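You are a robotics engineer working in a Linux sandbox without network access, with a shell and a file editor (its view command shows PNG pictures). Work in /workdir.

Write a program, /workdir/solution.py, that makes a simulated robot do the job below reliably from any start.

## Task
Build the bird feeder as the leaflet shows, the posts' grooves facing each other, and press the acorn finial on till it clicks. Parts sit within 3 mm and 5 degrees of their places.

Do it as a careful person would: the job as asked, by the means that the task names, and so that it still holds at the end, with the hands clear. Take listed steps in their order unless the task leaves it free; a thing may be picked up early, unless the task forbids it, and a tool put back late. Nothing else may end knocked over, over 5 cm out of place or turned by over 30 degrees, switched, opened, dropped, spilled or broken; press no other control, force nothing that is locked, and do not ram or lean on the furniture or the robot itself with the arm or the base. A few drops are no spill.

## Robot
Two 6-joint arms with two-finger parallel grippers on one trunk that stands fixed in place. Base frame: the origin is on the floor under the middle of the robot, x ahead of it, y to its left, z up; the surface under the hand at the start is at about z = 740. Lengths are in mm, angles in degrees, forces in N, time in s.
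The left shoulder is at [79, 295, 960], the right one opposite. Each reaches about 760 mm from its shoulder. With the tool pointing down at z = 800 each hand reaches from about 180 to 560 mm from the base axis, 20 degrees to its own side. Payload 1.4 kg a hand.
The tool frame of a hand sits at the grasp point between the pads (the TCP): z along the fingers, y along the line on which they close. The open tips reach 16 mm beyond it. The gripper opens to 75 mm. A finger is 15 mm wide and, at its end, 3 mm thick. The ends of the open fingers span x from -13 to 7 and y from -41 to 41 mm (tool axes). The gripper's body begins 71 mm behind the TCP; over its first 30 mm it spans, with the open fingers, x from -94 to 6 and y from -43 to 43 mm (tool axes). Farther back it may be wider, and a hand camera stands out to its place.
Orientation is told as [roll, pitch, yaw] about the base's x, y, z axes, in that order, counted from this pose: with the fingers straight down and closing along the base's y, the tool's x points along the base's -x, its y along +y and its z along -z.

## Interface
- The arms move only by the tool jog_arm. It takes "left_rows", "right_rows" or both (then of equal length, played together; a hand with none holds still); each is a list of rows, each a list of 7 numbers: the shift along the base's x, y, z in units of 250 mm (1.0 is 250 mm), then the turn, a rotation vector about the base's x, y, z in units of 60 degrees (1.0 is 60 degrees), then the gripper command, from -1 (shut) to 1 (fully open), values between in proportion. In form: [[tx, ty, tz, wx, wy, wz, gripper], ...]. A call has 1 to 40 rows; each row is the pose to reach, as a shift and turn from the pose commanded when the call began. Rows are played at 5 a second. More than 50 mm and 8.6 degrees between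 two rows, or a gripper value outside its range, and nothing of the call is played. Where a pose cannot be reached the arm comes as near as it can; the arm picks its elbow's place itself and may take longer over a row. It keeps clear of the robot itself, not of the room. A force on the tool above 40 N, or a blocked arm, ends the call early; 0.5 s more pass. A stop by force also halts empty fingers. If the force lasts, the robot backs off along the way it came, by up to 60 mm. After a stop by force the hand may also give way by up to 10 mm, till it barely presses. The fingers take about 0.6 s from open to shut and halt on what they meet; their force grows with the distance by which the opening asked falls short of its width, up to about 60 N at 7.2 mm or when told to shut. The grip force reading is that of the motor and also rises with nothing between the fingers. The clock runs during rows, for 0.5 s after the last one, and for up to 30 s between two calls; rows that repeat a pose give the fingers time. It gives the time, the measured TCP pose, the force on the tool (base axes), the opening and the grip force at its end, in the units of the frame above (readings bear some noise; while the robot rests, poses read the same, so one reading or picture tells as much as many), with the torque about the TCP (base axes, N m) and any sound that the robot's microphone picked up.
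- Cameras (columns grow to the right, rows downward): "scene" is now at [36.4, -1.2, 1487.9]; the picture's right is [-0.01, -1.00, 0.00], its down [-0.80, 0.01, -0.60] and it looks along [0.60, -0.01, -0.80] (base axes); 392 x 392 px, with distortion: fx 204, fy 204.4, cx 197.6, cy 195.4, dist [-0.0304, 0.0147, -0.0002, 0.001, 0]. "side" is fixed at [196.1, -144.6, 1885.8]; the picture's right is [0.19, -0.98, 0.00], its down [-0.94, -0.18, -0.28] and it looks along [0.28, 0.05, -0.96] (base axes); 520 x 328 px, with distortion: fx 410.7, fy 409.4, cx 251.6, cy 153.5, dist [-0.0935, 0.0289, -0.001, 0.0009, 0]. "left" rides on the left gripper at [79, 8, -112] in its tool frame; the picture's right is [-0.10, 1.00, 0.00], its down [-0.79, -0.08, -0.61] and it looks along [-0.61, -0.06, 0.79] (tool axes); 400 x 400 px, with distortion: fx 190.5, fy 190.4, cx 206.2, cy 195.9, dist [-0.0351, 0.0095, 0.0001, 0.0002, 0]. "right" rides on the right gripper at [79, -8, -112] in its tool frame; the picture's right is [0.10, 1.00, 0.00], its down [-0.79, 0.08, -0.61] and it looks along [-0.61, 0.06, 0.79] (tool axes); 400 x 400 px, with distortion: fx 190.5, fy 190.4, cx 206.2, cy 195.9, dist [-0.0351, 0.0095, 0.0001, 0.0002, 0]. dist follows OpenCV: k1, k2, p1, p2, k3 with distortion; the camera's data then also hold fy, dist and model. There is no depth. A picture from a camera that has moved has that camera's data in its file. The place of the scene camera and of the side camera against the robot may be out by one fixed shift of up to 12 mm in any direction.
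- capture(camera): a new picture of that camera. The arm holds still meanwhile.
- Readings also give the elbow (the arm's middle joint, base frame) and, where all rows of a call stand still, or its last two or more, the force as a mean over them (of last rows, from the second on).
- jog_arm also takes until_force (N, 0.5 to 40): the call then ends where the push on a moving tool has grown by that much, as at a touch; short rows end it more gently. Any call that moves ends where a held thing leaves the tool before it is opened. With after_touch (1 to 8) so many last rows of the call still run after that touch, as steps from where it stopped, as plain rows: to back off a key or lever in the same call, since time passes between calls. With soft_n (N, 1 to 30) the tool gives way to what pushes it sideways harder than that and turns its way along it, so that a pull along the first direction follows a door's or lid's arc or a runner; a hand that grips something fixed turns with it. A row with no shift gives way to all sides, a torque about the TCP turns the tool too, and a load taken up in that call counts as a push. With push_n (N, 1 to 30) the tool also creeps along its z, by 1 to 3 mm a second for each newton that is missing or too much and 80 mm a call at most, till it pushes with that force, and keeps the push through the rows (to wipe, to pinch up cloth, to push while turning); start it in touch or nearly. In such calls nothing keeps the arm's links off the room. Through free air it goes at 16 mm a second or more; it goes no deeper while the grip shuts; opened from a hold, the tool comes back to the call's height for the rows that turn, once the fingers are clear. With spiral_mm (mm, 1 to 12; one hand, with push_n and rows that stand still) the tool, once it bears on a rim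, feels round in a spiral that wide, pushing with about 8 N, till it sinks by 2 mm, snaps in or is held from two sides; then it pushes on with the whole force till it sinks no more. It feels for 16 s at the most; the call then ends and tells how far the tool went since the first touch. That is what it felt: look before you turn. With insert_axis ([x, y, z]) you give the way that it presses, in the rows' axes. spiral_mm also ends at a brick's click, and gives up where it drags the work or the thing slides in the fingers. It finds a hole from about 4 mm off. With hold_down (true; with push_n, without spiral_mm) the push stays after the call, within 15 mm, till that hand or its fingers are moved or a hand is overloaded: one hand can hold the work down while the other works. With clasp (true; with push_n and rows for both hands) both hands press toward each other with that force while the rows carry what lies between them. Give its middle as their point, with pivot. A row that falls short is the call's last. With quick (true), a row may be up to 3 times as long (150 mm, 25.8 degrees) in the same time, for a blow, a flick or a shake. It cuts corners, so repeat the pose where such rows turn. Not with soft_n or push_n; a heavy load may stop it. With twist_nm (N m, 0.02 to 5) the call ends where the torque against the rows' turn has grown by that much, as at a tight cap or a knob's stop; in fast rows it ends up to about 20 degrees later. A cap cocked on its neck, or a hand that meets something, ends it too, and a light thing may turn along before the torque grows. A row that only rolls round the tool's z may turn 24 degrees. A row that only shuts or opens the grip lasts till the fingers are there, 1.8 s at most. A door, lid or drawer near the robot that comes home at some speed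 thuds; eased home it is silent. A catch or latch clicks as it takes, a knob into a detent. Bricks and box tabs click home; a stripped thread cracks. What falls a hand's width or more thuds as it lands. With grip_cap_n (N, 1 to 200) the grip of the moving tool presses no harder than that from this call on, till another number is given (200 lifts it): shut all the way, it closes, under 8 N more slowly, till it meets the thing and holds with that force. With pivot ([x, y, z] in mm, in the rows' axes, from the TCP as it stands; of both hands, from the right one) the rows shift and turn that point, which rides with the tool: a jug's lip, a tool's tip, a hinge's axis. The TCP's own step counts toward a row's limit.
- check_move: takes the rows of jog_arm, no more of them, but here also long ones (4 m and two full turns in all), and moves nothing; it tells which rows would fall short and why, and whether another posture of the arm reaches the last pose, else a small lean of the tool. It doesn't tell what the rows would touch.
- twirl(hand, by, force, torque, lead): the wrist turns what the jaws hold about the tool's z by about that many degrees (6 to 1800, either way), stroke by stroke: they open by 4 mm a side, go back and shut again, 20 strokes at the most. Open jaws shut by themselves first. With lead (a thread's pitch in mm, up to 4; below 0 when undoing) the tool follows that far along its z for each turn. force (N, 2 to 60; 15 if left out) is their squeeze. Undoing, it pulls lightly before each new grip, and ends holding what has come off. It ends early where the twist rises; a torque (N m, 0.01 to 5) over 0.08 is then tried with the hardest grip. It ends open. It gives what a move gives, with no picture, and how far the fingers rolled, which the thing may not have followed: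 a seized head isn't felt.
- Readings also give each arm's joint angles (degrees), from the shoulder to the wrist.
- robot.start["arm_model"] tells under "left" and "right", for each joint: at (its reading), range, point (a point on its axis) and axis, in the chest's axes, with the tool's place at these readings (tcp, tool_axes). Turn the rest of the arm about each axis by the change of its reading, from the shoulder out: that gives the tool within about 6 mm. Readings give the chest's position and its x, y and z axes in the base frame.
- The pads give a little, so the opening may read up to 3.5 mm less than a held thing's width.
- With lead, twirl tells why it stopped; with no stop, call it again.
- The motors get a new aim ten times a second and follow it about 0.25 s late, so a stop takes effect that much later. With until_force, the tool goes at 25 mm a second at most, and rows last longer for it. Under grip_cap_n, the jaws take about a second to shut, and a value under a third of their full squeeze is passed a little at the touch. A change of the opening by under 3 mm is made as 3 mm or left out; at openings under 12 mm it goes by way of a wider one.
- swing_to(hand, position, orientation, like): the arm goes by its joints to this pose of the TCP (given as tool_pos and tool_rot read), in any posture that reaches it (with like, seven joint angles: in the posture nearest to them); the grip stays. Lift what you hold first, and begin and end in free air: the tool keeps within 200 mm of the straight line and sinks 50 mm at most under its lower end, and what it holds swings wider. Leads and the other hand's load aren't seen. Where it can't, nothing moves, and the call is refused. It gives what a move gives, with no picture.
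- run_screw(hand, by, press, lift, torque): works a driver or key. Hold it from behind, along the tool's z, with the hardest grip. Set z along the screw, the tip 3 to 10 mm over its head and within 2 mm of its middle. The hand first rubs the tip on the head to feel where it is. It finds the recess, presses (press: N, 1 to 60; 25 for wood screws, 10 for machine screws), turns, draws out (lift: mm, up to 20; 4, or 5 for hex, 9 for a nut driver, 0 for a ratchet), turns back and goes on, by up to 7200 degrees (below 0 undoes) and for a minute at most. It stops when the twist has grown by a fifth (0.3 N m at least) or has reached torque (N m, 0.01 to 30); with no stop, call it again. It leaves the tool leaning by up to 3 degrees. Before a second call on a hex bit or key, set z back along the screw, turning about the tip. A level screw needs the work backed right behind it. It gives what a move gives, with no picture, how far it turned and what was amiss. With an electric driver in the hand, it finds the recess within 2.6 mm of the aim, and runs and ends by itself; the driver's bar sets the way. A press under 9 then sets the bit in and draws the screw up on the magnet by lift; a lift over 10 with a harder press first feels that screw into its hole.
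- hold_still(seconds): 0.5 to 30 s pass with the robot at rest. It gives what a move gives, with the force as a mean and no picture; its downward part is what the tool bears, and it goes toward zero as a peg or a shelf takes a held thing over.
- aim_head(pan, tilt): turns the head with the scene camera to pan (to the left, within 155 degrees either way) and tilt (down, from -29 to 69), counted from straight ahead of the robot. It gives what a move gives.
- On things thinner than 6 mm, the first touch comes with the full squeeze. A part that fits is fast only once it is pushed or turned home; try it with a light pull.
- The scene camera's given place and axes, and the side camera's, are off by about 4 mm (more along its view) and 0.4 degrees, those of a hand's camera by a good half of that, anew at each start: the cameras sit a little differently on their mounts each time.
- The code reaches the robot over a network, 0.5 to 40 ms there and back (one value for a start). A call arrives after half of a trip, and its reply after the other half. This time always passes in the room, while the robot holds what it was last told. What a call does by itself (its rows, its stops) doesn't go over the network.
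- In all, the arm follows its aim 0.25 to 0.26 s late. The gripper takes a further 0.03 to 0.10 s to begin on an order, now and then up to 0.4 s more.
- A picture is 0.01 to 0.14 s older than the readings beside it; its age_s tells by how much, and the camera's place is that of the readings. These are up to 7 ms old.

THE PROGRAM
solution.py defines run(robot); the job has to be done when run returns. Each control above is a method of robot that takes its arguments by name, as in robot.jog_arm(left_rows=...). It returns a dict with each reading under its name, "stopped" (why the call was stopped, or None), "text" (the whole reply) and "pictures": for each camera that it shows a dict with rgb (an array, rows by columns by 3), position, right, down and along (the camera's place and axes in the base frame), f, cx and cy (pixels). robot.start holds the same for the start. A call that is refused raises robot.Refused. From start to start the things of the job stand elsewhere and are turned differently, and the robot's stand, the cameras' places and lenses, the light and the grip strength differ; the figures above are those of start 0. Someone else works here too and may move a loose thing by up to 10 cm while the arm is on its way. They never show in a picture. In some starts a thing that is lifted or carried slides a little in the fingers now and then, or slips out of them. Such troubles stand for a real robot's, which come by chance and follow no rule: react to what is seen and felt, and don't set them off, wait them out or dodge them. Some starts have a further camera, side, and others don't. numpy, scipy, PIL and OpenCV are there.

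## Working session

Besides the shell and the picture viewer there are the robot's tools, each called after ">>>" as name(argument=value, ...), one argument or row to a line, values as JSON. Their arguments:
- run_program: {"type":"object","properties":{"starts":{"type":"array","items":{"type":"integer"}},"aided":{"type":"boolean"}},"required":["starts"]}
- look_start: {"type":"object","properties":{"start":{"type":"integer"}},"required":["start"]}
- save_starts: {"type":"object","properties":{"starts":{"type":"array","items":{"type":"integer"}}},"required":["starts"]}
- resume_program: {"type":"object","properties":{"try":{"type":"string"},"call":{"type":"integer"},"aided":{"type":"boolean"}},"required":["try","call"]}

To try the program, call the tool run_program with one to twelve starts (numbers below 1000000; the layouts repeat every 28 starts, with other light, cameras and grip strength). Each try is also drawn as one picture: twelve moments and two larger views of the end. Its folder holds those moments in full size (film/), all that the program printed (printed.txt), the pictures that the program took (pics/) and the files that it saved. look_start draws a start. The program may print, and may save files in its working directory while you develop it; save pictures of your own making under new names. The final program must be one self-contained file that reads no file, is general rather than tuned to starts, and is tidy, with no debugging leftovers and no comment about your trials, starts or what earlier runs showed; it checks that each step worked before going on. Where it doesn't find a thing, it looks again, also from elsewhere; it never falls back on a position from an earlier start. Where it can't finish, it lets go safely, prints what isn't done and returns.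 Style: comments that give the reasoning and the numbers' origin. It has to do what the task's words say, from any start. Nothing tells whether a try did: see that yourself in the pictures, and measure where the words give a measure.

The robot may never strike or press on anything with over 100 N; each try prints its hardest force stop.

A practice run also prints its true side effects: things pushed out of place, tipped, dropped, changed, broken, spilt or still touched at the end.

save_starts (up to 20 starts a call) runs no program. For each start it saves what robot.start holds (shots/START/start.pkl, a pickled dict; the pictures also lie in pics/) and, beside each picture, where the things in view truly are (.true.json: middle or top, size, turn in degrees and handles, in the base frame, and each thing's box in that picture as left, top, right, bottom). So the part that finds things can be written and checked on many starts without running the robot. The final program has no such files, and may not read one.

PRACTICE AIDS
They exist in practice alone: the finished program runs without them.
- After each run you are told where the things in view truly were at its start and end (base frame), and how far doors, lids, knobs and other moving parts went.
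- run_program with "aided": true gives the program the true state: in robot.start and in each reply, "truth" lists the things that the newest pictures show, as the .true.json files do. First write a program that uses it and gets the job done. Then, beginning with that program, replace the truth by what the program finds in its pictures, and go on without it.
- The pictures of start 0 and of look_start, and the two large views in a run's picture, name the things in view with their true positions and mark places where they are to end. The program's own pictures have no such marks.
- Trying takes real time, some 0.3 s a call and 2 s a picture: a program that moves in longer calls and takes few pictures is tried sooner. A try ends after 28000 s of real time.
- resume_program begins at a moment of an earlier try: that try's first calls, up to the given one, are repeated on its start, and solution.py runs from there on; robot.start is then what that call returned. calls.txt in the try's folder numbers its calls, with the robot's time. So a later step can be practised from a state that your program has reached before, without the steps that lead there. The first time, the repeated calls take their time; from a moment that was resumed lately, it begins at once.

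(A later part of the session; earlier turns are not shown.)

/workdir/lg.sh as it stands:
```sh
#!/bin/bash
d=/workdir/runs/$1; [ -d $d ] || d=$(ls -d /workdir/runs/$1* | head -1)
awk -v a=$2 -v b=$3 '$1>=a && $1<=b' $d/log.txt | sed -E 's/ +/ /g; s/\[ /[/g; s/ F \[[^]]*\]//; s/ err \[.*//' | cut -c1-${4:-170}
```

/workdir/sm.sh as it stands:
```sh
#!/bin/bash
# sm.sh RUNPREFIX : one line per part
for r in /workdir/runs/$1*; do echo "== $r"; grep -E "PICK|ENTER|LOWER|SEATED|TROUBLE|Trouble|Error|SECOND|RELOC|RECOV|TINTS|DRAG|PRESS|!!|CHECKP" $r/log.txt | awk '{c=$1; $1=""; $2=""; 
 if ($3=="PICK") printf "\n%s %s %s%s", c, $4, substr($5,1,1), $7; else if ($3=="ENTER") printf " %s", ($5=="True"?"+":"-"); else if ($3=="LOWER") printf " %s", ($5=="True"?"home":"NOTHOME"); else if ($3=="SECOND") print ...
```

>>> run_program(
  starts=[10,11,12,13,16,17,18,19,20,22,27,5],
)

```text
start 10: the program ran to its end; ended at 603 s after 290 calls; force stops 0; side effects: none; picture: runs/023_start10/film.png
truly, at the start (base frame, mm): feeder base middle [318.0, 13.0, 758.0], turned -9.0 degrees; seed cone middle [512.0, -6.0, 758.0], turned -140.0 degrees; grooved post middle [559.0, 373.0, 813.0], turned -115.0 degrees; grooved post middle [533.0, 318.0, 813.0], turned -115.0 degrees; grooved post middle [508.0, 264.0, 813.0], turned -115.0 degrees; grooved post middle [482.0, 210.0, 813.0], turned -115.0 degrees; port wall middle [254.0, 350.0, 797.0], turned 17.0 degrees; window pane middle [290.0, 236.0, 797.0], turned 17.0 degrees; port wall middle [272.0, 293.0, 797.0], turned 17.0 degrees; window pane middle [308.0, 178.0, 797.0], turned 17.0 degrees; top frame middle [309.0, -399.0, 746.0], turned 4.0 degrees; feeder roof middle [537.0, -385.0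, 787.0], turned 40.0 degrees; round cupola roof middle [581.0, -114.0, 749.0], turned -35.0 degrees; acorn finial middle [422.0, -134.0, 752.0], turned -150.0 degrees; panel rack middle [281.0, 264.0, 754.0], turned -73.0 degrees; post rack middle [520.0, 291.0, 753.0], turned -115.0 degrees
truly, at the end (base frame, mm): feeder base middle [318.0, 13.0, 758.0], turned -9.0 degrees; seed cone middle [317.0, 13.0, 782.0], turned -125.0 degrees; grooved post middle [276.0, 71.0, 811.0], turned -100.0 degrees; grooved post middle [260.0, -28.0, 811.0], turned -9.0 degrees; grooved post middle [375.0, 55.0, 811.0], turned 171.0 degrees; grooved post middle [359.0, -44.0, 811.0], turned 81.0 degrees; port wall middle [368.0, 5.0, 813.0], turned -99.0 degrees; window pane middle [326.0, 63.0, 813.0], turned -10.0 degrees; port wall middle [268.0, 21.0, 813.0], turned -99.0 degrees; window pane middle [310.0, -36.0, 813.0], turned -10.0 degrees; top frame middle [318.0, 14.0, 870.0], turned 171.0 degrees; feeder roof middle [318.0, 13.0, 915.0], turned 171.0 degrees; round cupola roof middle [318.0, 13.0, 943.0], turned -14.0 degrees; acorn finial middle [318.0, 13.0, 970.0], turned -129.0 degrees; panel rack middle [281.0, 264.0, 754.0], turned -73.0 degrees; post rack middle [520.0, 291.0, 753.0], turned -115.0 degrees
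The feeder is built, and the acorn has clicked.
calls 290 pics 81 sim 603 real 884 cpu 43

start 11: the program ran to its end; ended at 655 s after 318 calls; force stops 0; side effects: none; picture: runs/023_start11/film.png
truly, at the start (base frame, mm): feeder base middle [417.0, 92.0, 758.0], turned 0.0 degrees; seed cone middle [595.0, -173.0, 758.0], turned 104.0 degrees; grooved post middle [558.0, 335.0, 813.0], turned -86.0 degrees; grooved post middle [562.0, 276.0, 813.0], turned -86.0 degrees; grooved post middle [566.0, 216.0, 813.0], turned -86.0 degrees; grooved post middle [570.0, 156.0, 813.0], turned -86.0 degrees; port wall middle [378.0, 411.0, 797.0], turned 5.0 degrees; window pane middle [387.0, 291.0, 797.0], turned 5.0 degrees; port wall middle [383.0, 351.0, 797.0], turned 5.0 degrees; window pane middle [392.0, 232.0, 797.0], turned 5.0 degrees; top frame middle [403.0, -225.0, 746.0], turned -178.0 degrees; feeder roof middle [598.0, -394.0, 787.0], turned -112.0 degrees; round cupola roof middle [632.0, -50.0, 749.0], turned -117.0 degrees; acorn finial middle [348.0, -82.0, 752.0], turned -138.0 degrees; panel rack middle [385.0, 321.0, 754.0], turned -85.0 degrees; post rack middle [564.0, 246.0, 753.0], turned -86.0 degrees
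truly, at the end (base frame, mm): feeder base middle [417.0, 92.0, 758.0], turned 0.0 degrees; seed cone middle [418.0, 92.0, 782.0], turned 126.0 degrees; grooved post middle [367.0, 142.0, 811.0], turned -90.0 degrees; grooved post middle [367.0, 42.0, 811.0], turned 0.0 degrees; grooved post middle [468.0, 142.0, 811.0], turned -179.0 degrees; grooved post middle [467.0, 42.0, 811.0], turned 90.0 degrees; port wall middle [467.0, 92.0, 813.0], turned -90.0 degrees; window pane middle [417.0, 142.0, 813.0], turned 0.0 degrees; port wall middle [367.0, 92.0, 813.0], turned -90.0 degrees; window pane middle [417.0, 43.0, 813.0], turned 0.0 degrees; top frame middle [417.0, 92.0, 870.0], turned -90.0 degrees; feeder roof middle [417.0, 93.0, 915.0], turned 0.0 degrees; round cupola roof middle [416.0, 93.0, 943.0], turned -84.0 degrees; acorn finial middle [417.0, 93.0, 970.0], turned -148.0 degrees; panel rack middle [385.0, 321.0, 754.0], turned -85.0 degrees
The feeder is built, and the acorn has clicked.
calls 318 pics 90 sim 655 real 923 cpu 56

start 12: the program ran to its end; ended at 662 s after 326 calls; force stops 0; side effects: none; picture: runs/023_start12/film.png
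truly, at the start (base frame, mm): feeder base middle [427.0, -13.0, 758.0], turned 171.0 degrees; seed cone middle [456.0, -168.0, 758.0], turned 56.0 degrees; grooved post middle [626.0, 323.0, 813.0], turned -100.0 degrees; grooved post middle [615.0, 264.0, 813.0], turned -100.0 degrees; grooved post middle [605.0, 205.0, 813.0], turned -100.0 degrees; grooved post middle [594.0, 146.0, 813.0], turned -100.0 degrees; port wall middle [435.0, 323.0, 797.0], turned 5.0 degrees; window pane middle [445.0, 203.0, 797.0], turned 5.0 degrees; port wall middle [440.0, 263.0, 797.0], turned 5.0 degrees; window pane middle [449.0, 143.0, 797.0], turned 5.0 degrees; top frame middle [370.0, -383.0, 746.0], turned 171.0 degrees; feeder roof middle [551.0, -382.0, 787.0], turned -1.0 degrees; round cupola roof middle [643.0, -74.0, 749.0], turned -99.0 degrees; acorn finial middle [413.0, -249.0, 752.0], turned 169.0 degrees; panel rack middle [442.0, 233.0, 754.0], turned -85.0 degrees
truly, at the end (base frame, mm): feeder base middle [427.0, -13.0, 758.0], turned 171.0 degrees; seed cone middle [426.0, -14.0, 782.0], turned 66.0 degrees; grooved post middle [385.0, 44.0, 811.0], turned -99.0 degrees; grooved post middle [369.0, -54.0, 811.0], turned -9.0 degrees; grooved post middle [484.0, 28.0, 811.0], turned 170.0 degrees; grooved post middle [468.0, -71.0, 811.0], turned 81.0 degrees; port wall middle [476.0, -22.0, 813.0], turned -99.0 degrees; window pane middle [418.0, -62.0, 813.0], turned -9.0 degrees; port wall middle [377.0, -6.0, 813.0], turned -99.0 degrees; window pane middle [434.0, 37.0, 813.0], turned -9.0 degrees; top frame middle [427.0, -13.0, 870.0], turned 171.0 degrees; feeder roof middle [427.0, -13.0, 915.0], turned 81.0 degrees; round cupola roof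 middle [427.0, -13.0, 943.0], turned -95.0 degrees; acorn finial middle [427.0, -13.0, 970.0], turned -138.0 degrees; panel rack middle [442.0, 233.0, 754.0], turned -85.0 degrees
The feeder is built, and the acorn has clicked.
calls 326 pics 92 sim 662 real 926 cpu 47

start 13: the program ran to its end; ended at 1227 s after 617 calls; force stops 0; side effects: feeder finial is still touched; picture: runs/023_start13/film.png
truly, at the start (base frame, mm): feeder base middle [420.0, 55.0, 758.0], turned -94.0 degrees; seed cone middle [431.0, -114.0, 758.0], turned 23.0 degrees; grooved post middle [502.0, 382.0, 813.0], turned -96.0 degrees; grooved post middle [495.0, 322.0, 813.0], turned -96.0 degrees; grooved post middle [489.0, 263.0, 813.0], turned -96.0 degrees; grooved post middle [483.0, 203.0, 813.0], turned -96.0 degrees; port wall middle [363.0, 380.0, 797.0], turned 2.0 degrees; window pane middle [366.0, 260.0, 797.0], turned 2.0 degrees; port wall middle [365.0, 320.0, 797.0], turned 2.0 degrees; window pane middle [368.0, 200.0, 797.0], turned 2.0 degrees; top frame middle [291.0, -259.0, 746.0], turned 157.0 degrees; feeder roof middle [605.0, -315.0, 787.0], turned 96.0 degrees; round cupola roof middle [216.0, -61.0, 749.0], turned 63.0 degrees; acorn finial middle [236.0, 138.0, 752.0], turned -99.0 degrees; panel rack middle [366.0, 290.0, 754.0], turned -88.0 degrees; post rack middle [492.0, 292.0, 753.0], turned -96.0 degrees
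truly, at the end (base frame, mm): feeder base middle [421.0, 54.0, 758.0], turned -94.0 degrees; seed cone middle [421.0, 55.0, 782.0], turned 39.0 degrees; grooved post middle [374.0, 108.0, 811.0], turned -94.0 degrees; grooved post middle [367.0, 8.0, 811.0], turned -4.0 degrees; grooved post middle [475.0, 101.0, 811.0], turned 176.0 degrees; grooved post middle [468.0, 1.0, 811.0], turned 86.0 degrees; port wall middle [471.0, 51.0, 813.0], turned -94.0 degrees; window pane middle [423.0, 105.0, 813.0], turned -4.0 degrees; port wall middle [371.0, 58.0, 813.0], turned -94.0 degrees; window pane middle [416.0, 5.0, 813.0], turned -4.0 degrees; top frame middle [421.0, 54.0, 870.0], turned 86.0 degrees; feeder roof middle [422.0, 53.0, 915.0], turned 176.0 degrees; round cupola roof middle [421.0, 54.0, 943.0], turned 92.0 degrees; acorn finial middle [212.0, 499.0, 1001.0], turned -140.0 degrees; panel rack middle [366.0, 290.0, 754.0], turned -88.0 degrees; post rack middle [492.0, 292.0, 753.0], turned -96.0 degrees
251 the cupola is not where it was
316 the acorn does not go in
351 the acorn does not go in
384 the acorn does not go in
417 the acorn does not go in
450 the acorn does not go in
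483 the acorn does not go in
516 the acorn does not go in
549 the acorn does not go in
582 the acorn does not go in
Giving up, as the acorn does not go in. Not done: acorn, the acorn's click
calls 617 pics 161 sim 1227 real 2781 cpu 71

start 16: the program ran to its end; ended at 793 s after 369 calls; force stops 0; side effects: none; picture: runs/023_start16/film.png
truly, at the start (base frame, mm): feeder base middle [499.0, 26.0, 758.0], turned -73.0 degrees; seed cone middle [660.0, 130.0, 758.0], turned 72.0 degrees; grooved post middle [616.0, 441.0, 813.0], turned -86.0 degrees; grooved post middle [620.0, 381.0, 813.0], turned -86.0 degrees; grooved post middle [625.0, 321.0, 813.0], turned -86.0 degrees; grooved post middle [629.0, 261.0, 813.0], turned -86.0 degrees; port wall middle [480.0, 452.0, 797.0], turned -5.0 degrees; window pane middle [469.0, 333.0, 797.0], turned -5.0 degrees; port wall middle [474.0, 392.0, 797.0], turned -5.0 degrees; window pane middle [463.0, 273.0, 797.0], turned -5.0 degrees; top frame middle [389.0, -362.0, 746.0], turned 97.0 degrees; feeder roof middle [675.0, -320.0, 787.0], turned -6.0 degrees; round cupola roof middle [350.0, -164.0, 749.0], turned -149.0 degrees; acorn finial middle [456.0, -231.0, 752.0], turned -154.0 degrees; panel rack middle [472.0, 362.0, 754.0], turned -95.0 degrees
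truly, at the end (base frame, mm): feeder base middle [499.0, 26.0, 758.0], turned -73.0 degrees; seed cone middle [499.0, 26.0, 782.0], turned 58.0 degrees; grooved post middle [436.0, 60.0, 811.0], turned -74.0 degrees; grooved post middle [465.0, -36.0, 811.0], turned 17.0 degrees; grooved post middle [532.0, 89.0, 811.0], turned -163.0 degrees; grooved post middle [561.0, -7.0, 811.0], turned 107.0 degrees; port wall middle [513.0, -22.0, 813.0], turned 17.0 degrees; window pane middle [546.0, 41.0, 813.0], turned -73.0 degrees; port wall middle [484.0, 74.0, 813.0], turned 16.0 degrees; window pane middle [450.0, 12.0, 813.0], turned -73.0 degrees; top frame middle [499.0, 27.0, 870.0], turned 107.0 degrees; feeder roof middle [498.0, 28.0, 915.0], turned 17.0 degrees; round cupola roof middle [498.0, 28.0, 943.0], turned -114.0 degrees; acorn finial middle [498.0, 28.0, 970.0], turned -150.0 degrees; panel rack middle [471.0, 362.0, 754.0], turned -95.0 degrees
254 the frame is not where it was
285 the base is not where it was
293 the base is not where it was
The feeder is built, and the acorn has clicked.
calls 369 pics 107 sim 792 real 1035 cpu 55

start 17: the program ran to its end; ended at 917 s after 444 calls; force stops 0; side effects: none; picture: runs/023_start17/film.png
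truly, at the start (base frame, mm): feeder base middle [485.0, -4.0, 758.0], turned -90.0 degrees; seed cone middle [659.0, -206.0, 758.0], turned 84.0 degrees; grooved post middle [515.0, 389.0, 813.0], turned -77.0 degrees; grooved post middle [528.0, 331.0, 813.0], turned -77.0 degrees; grooved post middle [541.0, 272.0, 813.0], turned -77.0 degrees; grooved post middle [555.0, 214.0, 813.0], turned -77.0 degrees; port wall middle [389.0, 318.0, 797.0], turned -8.0 degrees; window pane middle [372.0, 199.0, 797.0], turned -8.0 degrees; port wall middle [380.0, 258.0, 797.0], turned -8.0 degrees; window pane middle [364.0, 139.0, 797.0], turned -8.0 degrees; top frame middle [357.0, -291.0, 746.0], turned 6.0 degrees; feeder roof middle [526.0, -368.0, 787.0], turned -87.0 degrees; round cupola roof middle [329.0, 19.0, 749.0], turned 115.0 degrees; acorn finial middle [471.0, -160.0, 752.0], turned -103.0 degrees; panel rack middle [376.0, 228.0, 754.0], turned -98.0 degrees; post rack middle [535.0, 301.0, 753.0], turned -77.0 degrees
truly, at the end (base frame, mm): feeder base middle [514.0, -11.0, 758.0], turned -64.0 degrees; seed cone middle [513.0, -11.0, 782.0], turned -129.0 degrees; grooved post middle [447.0, 12.0, 811.0], turned -62.0 degrees; grooved post middle [537.0, 56.0, 811.0], turned -154.0 degrees; grooved post middle [581.0, -34.0, 811.0], turned 115.0 degrees; grooved post middle [490.0, -78.0, 811.0], turned 24.0 degrees; port wall middle [493.0, 34.0, 813.0], turned 26.0 degrees; window pane middle [469.0, -32.0, 813.0], turned -64.0 degrees; port wall middle [536.0, -55.0, 813.0], turned 26.0 degrees; window pane middle [559.0, 12.0, 813.0], turned -64.0 degrees; top frame middle [513.0, -11.0, 870.0], turned 26.0 degrees; feeder roof middle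 [513.0, -11.0, 915.0], turned -64.0 degrees; round cupola roof middle [513.0, -11.0, 943.0], turned 41.0 degrees; acorn finial middle [513.0, -11.0, 970.0], turned -137.0 degrees; panel rack middle [376.0, 229.0, 754.0], turned -98.0 degrees
23 the cone is not where it was
327 the frame is not where it was
The feeder is built, and the acorn has clicked.
calls 444 pics 120 sim 917 real 1170 cpu 74

start 18: the program ran to its end; ended at 972 s after 482 calls; force stops 0; side effects: none; picture: runs/023_start18/film.png
truly, at the start (base frame, mm): feeder base middle [457.0, -24.0, 758.0], turned 113.0 degrees; seed cone middle [467.0, -255.0, 758.0], turned -96.0 degrees; grooved post middle [606.0, 338.0, 813.0], turned -89.0 degrees; grooved post middle [607.0, 278.0, 813.0], turned -89.0 degrees; grooved post middle [609.0, 218.0, 813.0], turned -89.0 degrees; grooved post middle [610.0, 158.0, 813.0], turned -89.0 degrees; port wall middle [369.0, 324.0, 797.0], turned 24.0 degrees; window pane middle [419.0, 215.0, 797.0], turned 24.0 degrees; port wall middle [394.0, 269.0, 797.0], turned 24.0 degrees; window pane middle [444.0, 160.0, 797.0], turned 24.0 degrees; top frame middle [347.0, -396.0, 746.0], turned -73.0 degrees; feeder roof middle [551.0, -436.0, 787.0], turned 78.0 degrees; round cupola roof middle [550.0, -214.0, 749.0], turned 120.0 degrees; acorn finial middle [343.0, -242.0, 752.0], turned 140.0 degrees; panel rack middle [407.0, 242.0, 754.0], turned -66.0 degrees; post rack middle [608.0, 248.0, 753.0], turned -89.0 degrees
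truly, at the end (base frame, mm): feeder base middle [457.0, -24.0, 758.0], turned 113.0 degrees; seed cone middle [456.0, -24.0, 782.0], turned -63.0 degrees; grooved post middle [391.0, 2.0, 811.0], turned -66.0 degrees; grooved post middle [483.0, 42.0, 811.0], turned -156.0 degrees; grooved post middle [431.0, -90.0, 811.0], turned 23.0 degrees; grooved post middle [523.0, -50.0, 811.0], turned 114.0 degrees; port wall middle [436.0, 22.0, 813.0], turned 23.0 degrees; window pane middle [411.0, -44.0, 813.0], turned -67.0 degrees; port wall middle [476.0, -70.0, 813.0], turned 24.0 degrees; window pane middle [503.0, -5.0, 813.0], turned -66.0 degrees; top frame middle [456.0, -24.0, 870.0], turned -66.0 degrees; feeder roof middle [456.0, -25.0, 915.0], turned 114.0 degrees; round cupola roof middle [455.0, -25.0, 943.0], turned 148.0 degrees; acorn finial middle [456.0, -25.0, 970.0], turned -140.0 degrees; panel rack middle [407.0, 242.0, 754.0], turned -66.0 degrees
365 the acorn does not go in
398 the acorn does not go in
431 the acorn does not go in
The feeder is built, and the acorn has clicked.
calls 482 pics 132 sim 972 real 1712 cpu 61

start 19: the program ran to its end; ended at 878 s after 403 calls; force stops 0; side effects: none; picture: runs/023_start19/film.png
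truly, at the start (base frame, mm): feeder base middle [400.0, -40.0, 758.0], turned 76.0 degrees; seed cone middle [558.0, 64.0, 758.0], turned -74.0 degrees; grooved post middle [569.0, 403.0, 813.0], turned -72.0 degrees; grooved post middle [587.0, 346.0, 813.0], turned -72.0 degrees; grooved post middle [606.0, 289.0, 813.0], turned -72.0 degrees; grooved post middle [624.0, 232.0, 813.0], turned -72.0 degrees; port wall middle [409.0, 325.0, 797.0], turned -4.0 degrees; window pane middle [400.0, 205.0, 797.0], turned -4.0 degrees; port wall middle [405.0, 265.0, 797.0], turned -4.0 degrees; window pane middle [396.0, 145.0, 797.0], turned -4.0 degrees; top frame middle [385.0, -416.0, 746.0], turned 0.0 degrees; feeder roof middle [569.0, -341.0, 787.0], turned -71.0 degrees; round cupola roof middle [610.0, -65.0, 749.0], turned 54.0 degrees; acorn finial middle [322.0, -197.0, 752.0], turned 22.0 degrees; panel rack middle [402.0, 235.0, 754.0], turned -94.0 degrees; post rack middle [596.0, 318.0, 753.0], turned -72.0 degrees
truly, at the end (base frame, mm): feeder base middle [400.0, -40.0, 758.0], turned 76.0 degrees; seed cone middle [400.0, -40.0, 782.0], turned -123.0 degrees; grooved post middle [340.0, -76.0, 811.0], turned -14.0 degrees; grooved post middle [438.0, -100.0, 811.0], turned 76.0 degrees; grooved post middle [461.0, -3.0, 811.0], turned 167.0 degrees; grooved post middle [364.0, 21.0, 811.0], turned -104.0 degrees; port wall middle [352.0, -27.0, 813.0], turned -104.0 degrees; window pane middle [413.0, 8.0, 813.0], turned -14.0 degrees; port wall middle [449.0, -51.0, 813.0], turned -104.0 degrees; window pane middle [390.0, -88.0, 813.0], turned -14.0 degrees; top frame middle [401.0, -39.0, 870.0], turned 76.0 degrees; feeder roof middle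 [401.0, -39.0, 915.0], turned -14.0 degrees; round cupola roof middle [401.0, -39.0, 943.0], turned 31.0 degrees; acorn finial middle [401.0, -39.0, 970.0], turned 151.0 degrees; panel rack middle [402.0, 235.0, 754.0], turned -94.0 degrees
16 the cone is not where it was
227 the wall does not go home
251 the wall does not go home
The feeder is built, and the acorn has clicked.
calls 403 pics 103 sim 878 real 1223 cpu 54

start 20: the program ran to its end; ended at 811 s after 379 calls; force stops 0; side effects: none; picture: runs/023_start20/film.png
truly, at the start (base frame, mm): feeder base middle [477.0, -29.0, 758.0], turned 98.0 degrees; seed cone middle [287.0, -245.0, 758.0], turned -152.0 degrees; grooved post middle [515.0, 312.0, 813.0], turned -84.0 degrees; grooved post middle [522.0, 253.0, 813.0], turned -84.0 degrees; grooved post middle [528.0, 193.0, 813.0], turned -84.0 degrees; grooved post middle [535.0, 134.0, 813.0], turned -84.0 degrees; port wall middle [296.0, 326.0, 797.0], turned 6.0 degrees; window pane middle [309.0, 207.0, 797.0], turned 6.0 degrees; port wall middle [302.0, 266.0, 797.0], turned 6.0 degrees; window pane middle [316.0, 147.0, 797.0], turned 6.0 degrees; top frame middle [427.0, -429.0, 746.0], turned 20.0 degrees; feeder roof middle [657.0, -358.0, 787.0], turned 161.0 degrees; round cupola roof middle [283.0, 21.0, 749.0], turned -167.0 degrees; acorn finial middle [456.0, -202.0, 752.0], turned -51.0 degrees; panel rack middle [306.0, 236.0, 754.0], turned -84.0 degrees; post rack middle [525.0, 223.0, 753.0], turned -84.0 degrees
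truly, at the end (base frame, mm): feeder base middle [476.0, -29.0, 758.0], turned 98.0 degrees; seed cone middle [476.0, -29.0, 782.0], turned -138.0 degrees; grooved post middle [419.0, 13.0, 811.0], turned -83.0 degrees; grooved post middle [519.0, 27.0, 811.0], turned -172.0 degrees; grooved post middle [533.0, -72.0, 811.0], turned 98.0 degrees; grooved post middle [434.0, -86.0, 811.0], turned 8.0 degrees; port wall middle [427.0, -37.0, 813.0], turned -81.0 degrees; window pane middle [469.0, 20.0, 813.0], turned 8.0 degrees; port wall middle [526.0, -23.0, 813.0], turned -82.0 degrees; window pane middle [483.0, -79.0, 813.0], turned 8.0 degrees; top frame middle [476.0, -29.0, 870.0], turned 8.0 degrees; feeder roof middle [475.0, -29.0, 915.0], turned -172.0 degrees; round cupola roof middle [475.0, -29.0, 943.0], turned 136.0 degrees; acorn finial middle [475.0, -29.0, 970.0], turned -162.0 degrees; panel rack middle [306.0, 237.0, 754.0], turned -84.0 degrees
17 the cone is not where it was
The feeder is built, and the acorn has clicked.
calls 379 pics 105 sim 811 real 1110 cpu 61

start 22: the program ran to its end; ended at 1253 s after 388 calls; force stops 0; side effects: feeder finial on the floor; picture: runs/023_start22/film.png
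truly, at the start (base frame, mm): feeder base middle [559.0, -67.0, 758.0], turned -94.0 degrees; seed cone middle [367.0, -186.0, 758.0], turned 100.0 degrees; grooved post middle [566.0, 259.0, 813.0], turned -93.0 degrees; grooved post middle [563.0, 199.0, 813.0], turned -93.0 degrees; grooved post middle [560.0, 139.0, 813.0], turned -93.0 degrees; grooved post middle [557.0, 79.0, 813.0], turned -93.0 degrees; port wall middle [413.0, 341.0, 797.0], turned -3.0 degrees; window pane middle [407.0, 222.0, 797.0], turned -3.0 degrees; port wall middle [410.0, 282.0, 797.0], turned -3.0 degrees; window pane middle [404.0, 162.0, 797.0], turned -3.0 degrees; top frame middle [420.0, -390.0, 746.0], turned -75.0 degrees; feeder roof middle [637.0, -499.0, 787.0], turned 140.0 degrees; round cupola roof middle [457.0, -235.0, 749.0], turned 14.0 degrees; acorn finial middle [391.0, -117.0, 752.0], turned -50.0 degrees; panel rack middle [409.0, 252.0, 754.0], turned -93.0 degrees; post rack middle [561.0, 169.0, 753.0], turned -93.0 degrees
truly, at the end (base frame, mm): feeder base middle [559.0, -67.0, 758.0], turned -94.0 degrees; seed cone middle [560.0, -67.0, 782.0], turned 102.0 degrees; grooved post middle [566.0, 259.0, 813.0], turned -93.0 degrees; grooved post middle [563.0, 199.0, 813.0], turned -93.0 degrees; grooved post middle [560.0, 139.0, 813.0], turned -93.0 degrees; grooved post middle [557.0, 79.0, 813.0], turned -93.0 degrees; port wall middle [413.0, 341.0, 797.0], turned -3.0 degrees; window pane middle [407.0, 222.0, 797.0], turned -3.0 degrees; port wall middle [410.0, 282.0, 797.0], turned -3.0 degrees; window pane middle [404.0, 162.0, 797.0], turned -3.0 degrees; top frame middle [420.0, -390.0, 746.0], turned -75.0 degrees; feeder roof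 middle [637.0, -499.0, 787.0], turned 140.0 degrees; round cupola roof middle [457.0, -235.0, 749.0], turned 14.0 degrees; acorn finial middle [159.0, -207.0, 12.0], turned 15.0 degrees; panel rack middle [409.0, 252.0, 754.0], turned -93.0 degrees
50 the acorn is not where it was
93 the acorn is not to be found
135 the acorn is not to be found
177 the acorn is not to be found
219 the acorn is not to be found
261 the acorn is not to be found
303 the acorn is not to be found
345 the acorn is not to be found
387 the acorn is not to be found
Giving up, as the acorn is not to be found. Not done: post, post, post, post, wall, wall, pane, pane, frame, roof, cupola, acorn, the acorn's click
calls 388 pics 137 sim 1253 real 891 cpu 86

start 27: the program ran to its end; ended at 1769 s after 979 calls; force stops 0; side effects: feeder finial on the floor; picture: runs/023_start27/film.png
truly, at the start (base frame, mm): feeder base middle [490.0, -89.0, 758.0], turned -78.0 degrees; seed cone middle [396.0, -335.0, 758.0], turned -178.0 degrees; grooved post middle [712.0, 188.0, 813.0], turned -106.0 degrees; grooved post middle [696.0, 130.0, 813.0], turned -106.0 degrees; grooved post middle [680.0, 72.0, 813.0], turned -106.0 degrees; grooved post middle [663.0, 14.0, 813.0], turned -106.0 degrees; port wall middle [445.0, 266.0, 797.0], turned 24.0 degrees; window pane middle [495.0, 157.0, 797.0], turned 24.0 degrees; port wall middle [470.0, 211.0, 797.0], turned 24.0 degrees; window pane middle [519.0, 102.0, 797.0], turned 24.0 degrees; top frame middle [423.0, -468.0, 746.0], turned 110.0 degrees; feeder roof middle [632.0, -377.0, 787.0], turned -63.0 degrees; round cupola roof middle [439.0, -252.0, 749.0], turned -172.0 degrees; acorn finial middle [717.0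, -121.0, 752.0], turned -93.0 degrees; panel rack middle [482.0, 184.0, 754.0], turned -66.0 degrees
truly, at the end (base frame, mm): feeder base middle [490.0, -90.0, 758.0], turned -78.0 degrees; seed cone middle [490.0, -91.0, 782.0], turned -155.0 degrees; grooved post middle [431.0, -51.0, 811.0], turned -78.0 degrees; grooved post middle [529.0, -31.0, 811.0], turned -168.0 degrees; grooved post middle [452.0, -149.0, 811.0], turned 12.0 degrees; grooved post middle [550.0, -129.0, 811.0], turned 102.0 degrees; port wall middle [441.0, -101.0, 813.0], turned -78.0 degrees; window pane middle [502.0, -138.0, 813.0], turned 12.0 degrees; port wall middle [540.0, -81.0, 813.0], turned -78.0 degrees; window pane middle [481.0, -40.0, 813.0], turned 12.0 degrees; top frame middle [492.0, -91.0, 870.0], turned -168.0 degrees; feeder roof middle [492.0, -91.0, 915.0], turned -78.0 degrees; round cupola roof middle [493.0, -91.0, 943.0], turned 126.0 degrees; acorn finial middle [-5.0, 451.0, 12.0], turned -91.0 degrees
46 the acorn is not where it was
301 the wall does not go in
381 the wall does not go in
500 the roof is not where it was
621 the acorn does not go in
661 the acorn does not go in
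699 the acorn does not go in
740 the acorn does not go in
789 the acorn does not go in
834 the acorn does not go in
877 the acorn does not go in
919 the acorn does not go in
967 the acorn does not go in
Giving up, as the acorn does not go in. Not done: acorn, the acorn's click
calls 979 pics 220 sim 1769 real 4146 cpu 96

start 5: the program ran to its end; ended at 835 s after 392 calls; force stops 0; side effects: none; picture: runs/023_start5/film.png
truly, at the start (base frame, mm): feeder base middle [409.0, -7.0, 758.0], turned -152.0 degrees; seed cone middle [509.0, -185.0, 758.0], turned 19.0 degrees; grooved post middle [634.0, 346.0, 813.0], turned -87.0 degrees; grooved post middle [638.0, 286.0, 813.0], turned -87.0 degrees; grooved post middle [641.0, 226.0, 813.0], turned -87.0 degrees; grooved post middle [645.0, 166.0, 813.0], turned -87.0 degrees; port wall middle [466.0, 406.0, 797.0], turned -4.0 degrees; window pane middle [457.0, 286.0, 797.0], turned -4.0 degrees; port wall middle [461.0, 346.0, 797.0], turned -4.0 degrees; window pane middle [453.0, 226.0, 797.0], turned -4.0 degrees; top frame middle [347.0, -341.0, 746.0], turned 179.0 degrees; feeder roof middle [562.0, -425.0, 787.0], turned -88.0 degrees; round cupola roof middle [604.0, -55.0, 749.0], turned -92.0 degrees; acorn finial middle [566.0, -273.0, 752.0], turned 94.0 degrees; panel rack middle [459.0, 316.0, 754.0], turned -94.0 degrees; post rack middle [640.0, 256.0, 753.0], turned -87.0 degrees
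truly, at the end (base frame, mm): feeder base middle [409.0, -7.0, 758.0], turned -152.0 degrees; seed cone middle [409.0, -7.0, 782.0], turned 36.0 degrees; grooved post middle [341.0, 14.0, 811.0], turned -61.0 degrees; grooved post middle [430.0, 61.0, 811.0], turned -152.0 degrees; grooved post middle [388.0, -75.0, 811.0], turned 28.0 degrees; grooved post middle [477.0, -27.0, 811.0], turned 118.0 degrees; port wall middle [385.0, 37.0, 813.0], turned 28.0 degrees; window pane middle [365.0, -30.0, 813.0], turned -62.0 degrees; port wall middle [432.0, -51.0, 813.0], turned 28.0 degrees; window pane middle [454.0, 17.0, 813.0], turned -62.0 degrees; top frame middle [409.0, -6.0, 870.0], turned -152.0 degrees; feeder roof middle [408.0, -6.0, 915.0], turned -62.0 degrees; round cupola roof middle [408.0, -6.0, 943.0], turned -96.0 degrees; acorn finial middle [408.0, -6.0, 970.0], turned -131.0 degrees; panel rack middle [459.0, 316.0, 754.0], turned -94.0 degrees
43 the cupola is not where it was
275 the pane does not go home
The feeder is built, and the acorn has clicked.
calls 392 pics 106 sim 835 real 1118 cpu 53
```

```bash
cd /workdir && cp -r src /tmp/src_023; for s in 13 22 27 18; do ./sm.sh 023_start$s | grep -v TINTS | grep -E -A1 "acorn|==|!!" | cut -c1-170 | grep -v "^--" | head -24; done
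```

```text
== /workdir/runs/023_start13

    251  !! stopped in row 7 (left hand): the held thing left the tool; the commanded pose is now the measured one ['heard: thud', 'stopped in row 7 (left hand): the held
    251  TROUBLE the cupola is not where it was
276 acorn l73 - - - 2nd - - - 2nd - - - 2nd - - -
    316  TROUBLE the acorn does not go in - - - 2nd - - - 2nd - - - 2nd - - -
    351  TROUBLE the acorn does not go in - - - 2nd - - - 2nd - - - 2nd - - -
    384  TROUBLE the acorn does not go in - - - 2nd - - - 2nd - - - 2nd - - -
    417  TROUBLE the acorn does not go in - - - 2nd - - - 2nd - - - 2nd - - -
    450  TROUBLE the acorn does not go in - - - 2nd - - - 2nd - - - 2nd - - -
    483  TROUBLE the acorn does not go in - - - 2nd - - - 2nd - - - 2nd - - -
    516  TROUBLE the acorn does not go in - - - 2nd - - - 2nd - - - 2nd - - -
    549  TROUBLE the acorn does not go in - - - 2nd - - - 2nd - - - 2nd - - -
    582  TROUBLE the acorn does not go in - - - 2nd - - - 2nd - - - 2nd - - -
== /workdir/runs/023_start22

33 acorn r88 home
    44  !! None ['heard: thud']
    50  TROUBLE the acorn is not where it was
    50  RECOVER acorn 0
    51  RELOCATE acorn
    93  TROUBLE the acorn is not to be found
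    93  RECOVER acorn 0
    93  RELOCATE acorn
    135  TROUBLE the acorn is not to be found
    135  RECOVER acorn 0
    135  RELOCATE acorn
    177  TROUBLE the acorn is not to be found
    177  RECOVER acorn 0
    177  RELOCATE acorn
    219  TROUBLE the acorn is not to be found
    219  RECOVER acorn 0
    219  RELOCATE acorn
    261  TROUBLE the acorn is not to be found
    261  RECOVER acorn 0
    261  RELOCATE acorn
    303  TROUBLE the acorn is not to be found
    303  RECOVER acorn 0
== /workdir/runs/023_start27

38 acorn r121
    46  TROUBLE the acorn is not where it was
    46  RECOVER acorn 0
    47  RELOCATE acorn
51 acorn r138 home [ 0.7 -0.5 -0. ] [-0. -0. -0.1]
65 post l50 + home [-0.2 -0. 0.1] [-0.3 -0. -0.5]
    500  !! stopped in row 6 (right hand): the held thing left the tool; the commanded pose is now the measured one ['stopped in row 6 (right hand): the held thing left t
    500  TROUBLE the roof is not where it was
561 acorn l78 - - - 2nd - - - 2nd - - - 2nd - - -
    621  TROUBLE the acorn does not go in - - - 2nd - - - 2nd - - - 2nd - - -
    661  TROUBLE the acorn does not go in - - - 2nd - - - 2nd - - - 2nd - - -
    699  TROUBLE the acorn does not go in 2nd - - - 2nd - - - 2nd - - - 2nd - - -
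    740  TROUBLE the acorn does not go in - - - 2nd - - - 2nd - - - 2nd - - -
    789  TROUBLE the acorn does not go in - - - 2nd - - - 2nd - - - 2nd - - -
    834  TROUBLE the acorn does not go in - - - 2nd - - - 2nd - - - 2nd - - -
    877  TROUBLE the acorn does not go in - - - 2nd - - - 2nd - - - 2nd - - -
    919  TROUBLE the acorn does not go in - - - 2nd - - - 2nd - - - 2nd - - -
    967  TROUBLE the acorn does not go in home
    972  !! None ['heard: thud, thud']
== /workdir/runs/023_start18

324 acorn r63 2nd - - - 2nd - - - 2nd - - - 2nd - - -
    365  TROUBLE the acorn does not go in - - - 2nd - - - 2nd - - - 2nd - - -
    398  TROUBLE the acorn does not go in - - - 2nd - - - 2nd - - - 2nd - - -
    431  TROUBLE the acorn does not go in - - - 2nd - - - 2nd - - - 2nd + home [-0.1 0.2 1.3] [-0. -0.1 -0. ] ck465
    465  PRESS
    477  !! None ['heard: snap']
    481  PRESSED True
```

```bash
cd /workdir && ./lg.sh 023_start13 276 300 170 | grep -v "pic "; echo; ./lg.sh 023_start22 34 54 150 | grep -v "pic "
```

```text
 276 567.1 confirm base True 1889/0.80/0.92/2 
 276 567.1 confirm cupola True 262/0.74/0.66/1 rel [-0.2 0.2 -0.2] [0.2 0.1 -0. ] gap 74.5 doubt [0.2, 0.2, 0.2, 0.4, 0.3, 0.0]
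 276 567.1 misfit 0.11 
 276 567.1 SEATED rel [-0.2 0.2 -0.2] [0.2 0.1 -0. ] gap 74.5
 276 567.1 CHECKPOINT 12
 276 567.1 PICK acorn left tilt 73 [232.7 137. 751.6]
 277 573.8 travel l [235. 157.6 804.2] q [-18.2 1.8 152.1 22. -13.7 101. ]
 278 573.8 confirm acorn True 142/1.00/0.99/2 
 279 575.4 line l miss [1.7 -0.4 0. ] 
 280 575.4 confirm acorn True 162/0.96/0.99/2 
 281 576.9 line l miss [1.1 -0.6 -0.6] 
 282 578.4 grip 0 gap 21.4 
 283 580.1 line l miss [0.7 -0.1 -0.3] 
 283 580.1 SEAT acorn [415.7 52.7 952.1]
 285 590.5 travel l [407.3 57. 1011.8] q [-36.4 -11. 136.1 -20.1 3.4 0.6]
 286 590.5 confirm base True 845/0.69/0.83/3 
 286 590.5 confirm acorn True 127/0.83/0.53/4 rel [-7.4 2.1 34.9] [0.2 6.5 0. ] gap 21.4 doubt [0.6, 0.4, 0.2, 0.5, 0.5, 0.7]
 287 592.3 line l miss [-0.2 -0.6 0.9] rel [0.2 -0.7 23. ] [-0.1 -0.2 0.1] gap 21.4 
 288 592.3 confirm base True 1015/0.67/0.88/4 
 288 592.3 confirm acorn True 126/0.90/0.56/3 rel [-1. -0.1 23.4] [0.2 -0.2 0.1] gap 21.4 doubt [0.4, 0.3, 0.1, 0.3, 0.3, 0.7]
 289 595.4 stroke False corner [-2.3 -0.4 1.8] rel [-2.3 -0.4 11.8] [-0.2 1.7 0.1] gap 21.4
 289 595.4 ENTER acorn False [0. 0.]
 290 598.1 stroke False corner [-3.7 -0.2 1.6] rel [-3.7 -0.2 11.6] [0. 1.7 -0.2] gap 21.4
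 290 598.1 ENTER acorn False [0. 0.]
 291 600.8 stroke False corner [-3.3 1.2 1.6] rel [-3.3 1.2 11.6] [0.2 1.7 0.1] gap 21.4
 291 600.8 ENTER acorn False [0.2 0.5]
 292 602.1 line l miss [0.2 -0.4 0.2] rel [0.4 -0.1 33.8] [0.1 -0.1 -0.1] gap 21.4 
 292 602.1 SECOND LOOK
 293 608.2 travel r [390.7 -68.3 1109.8] q [24.7 13.3 65. 69.7 37.7 46.3]
 294 608.2 confirm base True 695/0.94/0.98/1 
 294 608.2 confirm acorn True 53/0.96/0.96/4 rel [8.5 -0.2 32. ] [0.1 -6.4 -0. ] gap 21.4 doubt [0.2, 0.8, 0.4, 0.7, 0.7, 0.8]
 295 610.2 line l miss [0.6 -0.3 1. ] rel [0.9 0. 22.9] [-0.1 -0.4 0.1] gap 21.4 
 296 610.2 confirm base True 810/0.72/0.85/3 
 296 610.2 confirm acorn True 129/0.93/0.57/3 rel [-7.3 0.3 25.5] [-0. 5.4 -2.1] gap 21.4 doubt [0.5, 0.4, 0.2, 0.4, 0.5, 0.9]
 297 613.2 stroke False corner [-3.3 -0.1 1.4] rel [-3.3 -0.1 11.4] [0.1 1.6 0.1] gap 21.4
 297 613.2 ENTER acorn False [0. -0.4]
 298 616.0 stroke False corner [-2.5 0.9 1.6] rel [-2.5 0.9 11.6] [0.2 1.5 0.1] gap 21.4
 298 616.0 ENTER acorn False [1. 0.4]
 299 618.7 stroke False corner [-2.2 0.7 1.4] rel [-2.2 0.7 11.4] [0.2 1.6 0.1] gap 21.4
 299 618.7 ENTER acorn False [1.3 -0.1]
 300 620.0 line l miss [0.7 -0.6 1.2] rel [0.8 -0.1 32.8] [0. 0.3 0. ] gap 21.4 
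 300 620.0 SECOND LOOK

 34 89.0 travel r [392.4 -114.2 803.4] q [22.1 35. 100.7 44.5 2.4 -74.8]
 35 89.0 confirm acorn True 117/0.82/1.00/1 
 36 90.7 line r miss [1. -0.1 1.3] 
 37 90.7 confirm acorn True 133/0.91/1.00/0 
 38 92.1 line r miss [-0.4 -0.4 1.2] 
 39 93.6 grip 0 gap 22.0 
 40 95.3 line r miss [1.7 0.6 1.8] 
 40 95.3 SEAT acorn [315.6 -151. 750.9]
 41 99.5 travel r [272.6 -175.2 759.3] q [29.9 25.4 131.1 24.5 2. -3.3]
 42 99.5 confirm acorn True 72/0.81/0.60/1 rel [-1.4 -0.7 26.7] [-0.6 1. 0.6] gap 22.0 doubt [1.9, 1.7, 0.6, 0.6, 0.6, 0.6]
 43 101.8 stroke True corner [2.1 -0.4 -10.4] rel [2.1 -0.4 -10.4] [-0.1 -2. 0. ] gap 22.0
 43 101.8 LOWER acorn True
 44 103.4 !! None ['heard: thud']
 44 103.4 grip 42.0 gap 42.1 rel [0. 0. 0.] [0. 0. 0.] gap 42.1
 45 105.1 line r miss [-0.3 -0.2 0.2] rel [0. 0. 0.] [0. 0. 0.] gap 42.1 
 46 105.1 confirm acorn False 120/0.35/0.00/1 rel [0. 0. 0.] [0. 0. 0.] gap 42.1 doubt [1.5, 2.6, 3.0, 2.6, 1.5, 0.1]
 47 107.1 travel r [293. -154.6 854.4] q [31.5 2.5 131.1 32.3 -0.7 -14.2]
 48 107.1 confirm acorn False 106/0.30/0.00/2 rel [0. 0. 0.] [0. 0. 0.] gap 42.1 doubt [1.5, 2.6, 3.0, 2.6, 1.5, 0.1]
 49 112.3 travel r [300.6 -214.8 835.8] q [-1.6 11.6 132.3 47.8 46.2 101.9]
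 50 112.3 confirm acorn False 112/0.36/0.00/2 rel [0. 0. 0.] [0. 0. 0.] gap 42.1 doubt [1.5, 2.6, 3.0, 2.6, 1.5, 0.1]
 50 112.3 TROUBLE the acorn is not where it was
 50 112.3 RECOVER acorn 0
 51 115.3 line r miss [1. -0.4 0.5] 
 51 115.3 RELOCATE acorn
 52 122.5 travel r [213.9 -509.2 1007.7] q [-54.5 7. 90.9 82.6 0.2 -0.6]
 53 122.5 find acorn False 0.30 [300. -160. 751.5] 30
 53 122.5 find acorn False 0.30 [300. -160. 751.5] 30
 54 128.4 travel r [281.9 -220.5 957.1] q [18.6 -11.3 118.7 65.8 15.4 57. ]
```

```bash
cd /workdir; wc -l src/*.py; grep -c . /tmp/plan2.txt; grep FAILED /tmp/plan2.txt | head -30; ls; ps aux | grep t_plan | head
```

```text
   163 src/10_geometry.py
   226 src/20_shapes.py
   345 src/30_picture.py
   150 src/40_estimate.py
   314 src/50_arm.py
   277 src/60_scene.py
   189 src/70_plan.py
   126 src/80_fitting.py
   289 src/85_skills.py
   262 src/90_job.py
  2341 total
168
1020 20s con r19|pos l29|MOVED base [489. -39.]|pos r25|DRAG r9 -50,0,14 1.9>1.1|pos l29|pos l29|pos r14|pos l29|wal l45|wal l25|pan l39|pan l29|fra r14|roo r25|FAILED no hand can bring the cupola to its place
an1.py
an10.py
an11.py
an12.py
an13.py
an2.py
an3.py
an4.py
an5.py
an6.py
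an7.py
an8.py
an9.py
armfit.py
ba.py
ba2.py
ba26.pkl
ba26b.pkl
body_xy.pkl
build.sh
dbg.py
ed.py
explib.py
kin0.py
lay.py
ld.py
lg.sh
lib.py
log.txt
models0.py
p_acorn.py
p_body.py
pics
prog.py
runs
sheet.py
shots
show.py
sm.sh
solution.py
src
start0
startcams.pkl
t1.py
t2.py
t3.py
t4.py
t_acorn.py
t_gamma.py
t_plan.py
t_scene.py
t_sheet.py
t_track.py
t_why.py
t_x.py
v
vis.py
agent     7524  0.0  0.0   4320  2608 ?        S    11:15   0:00 grep t_plan
```

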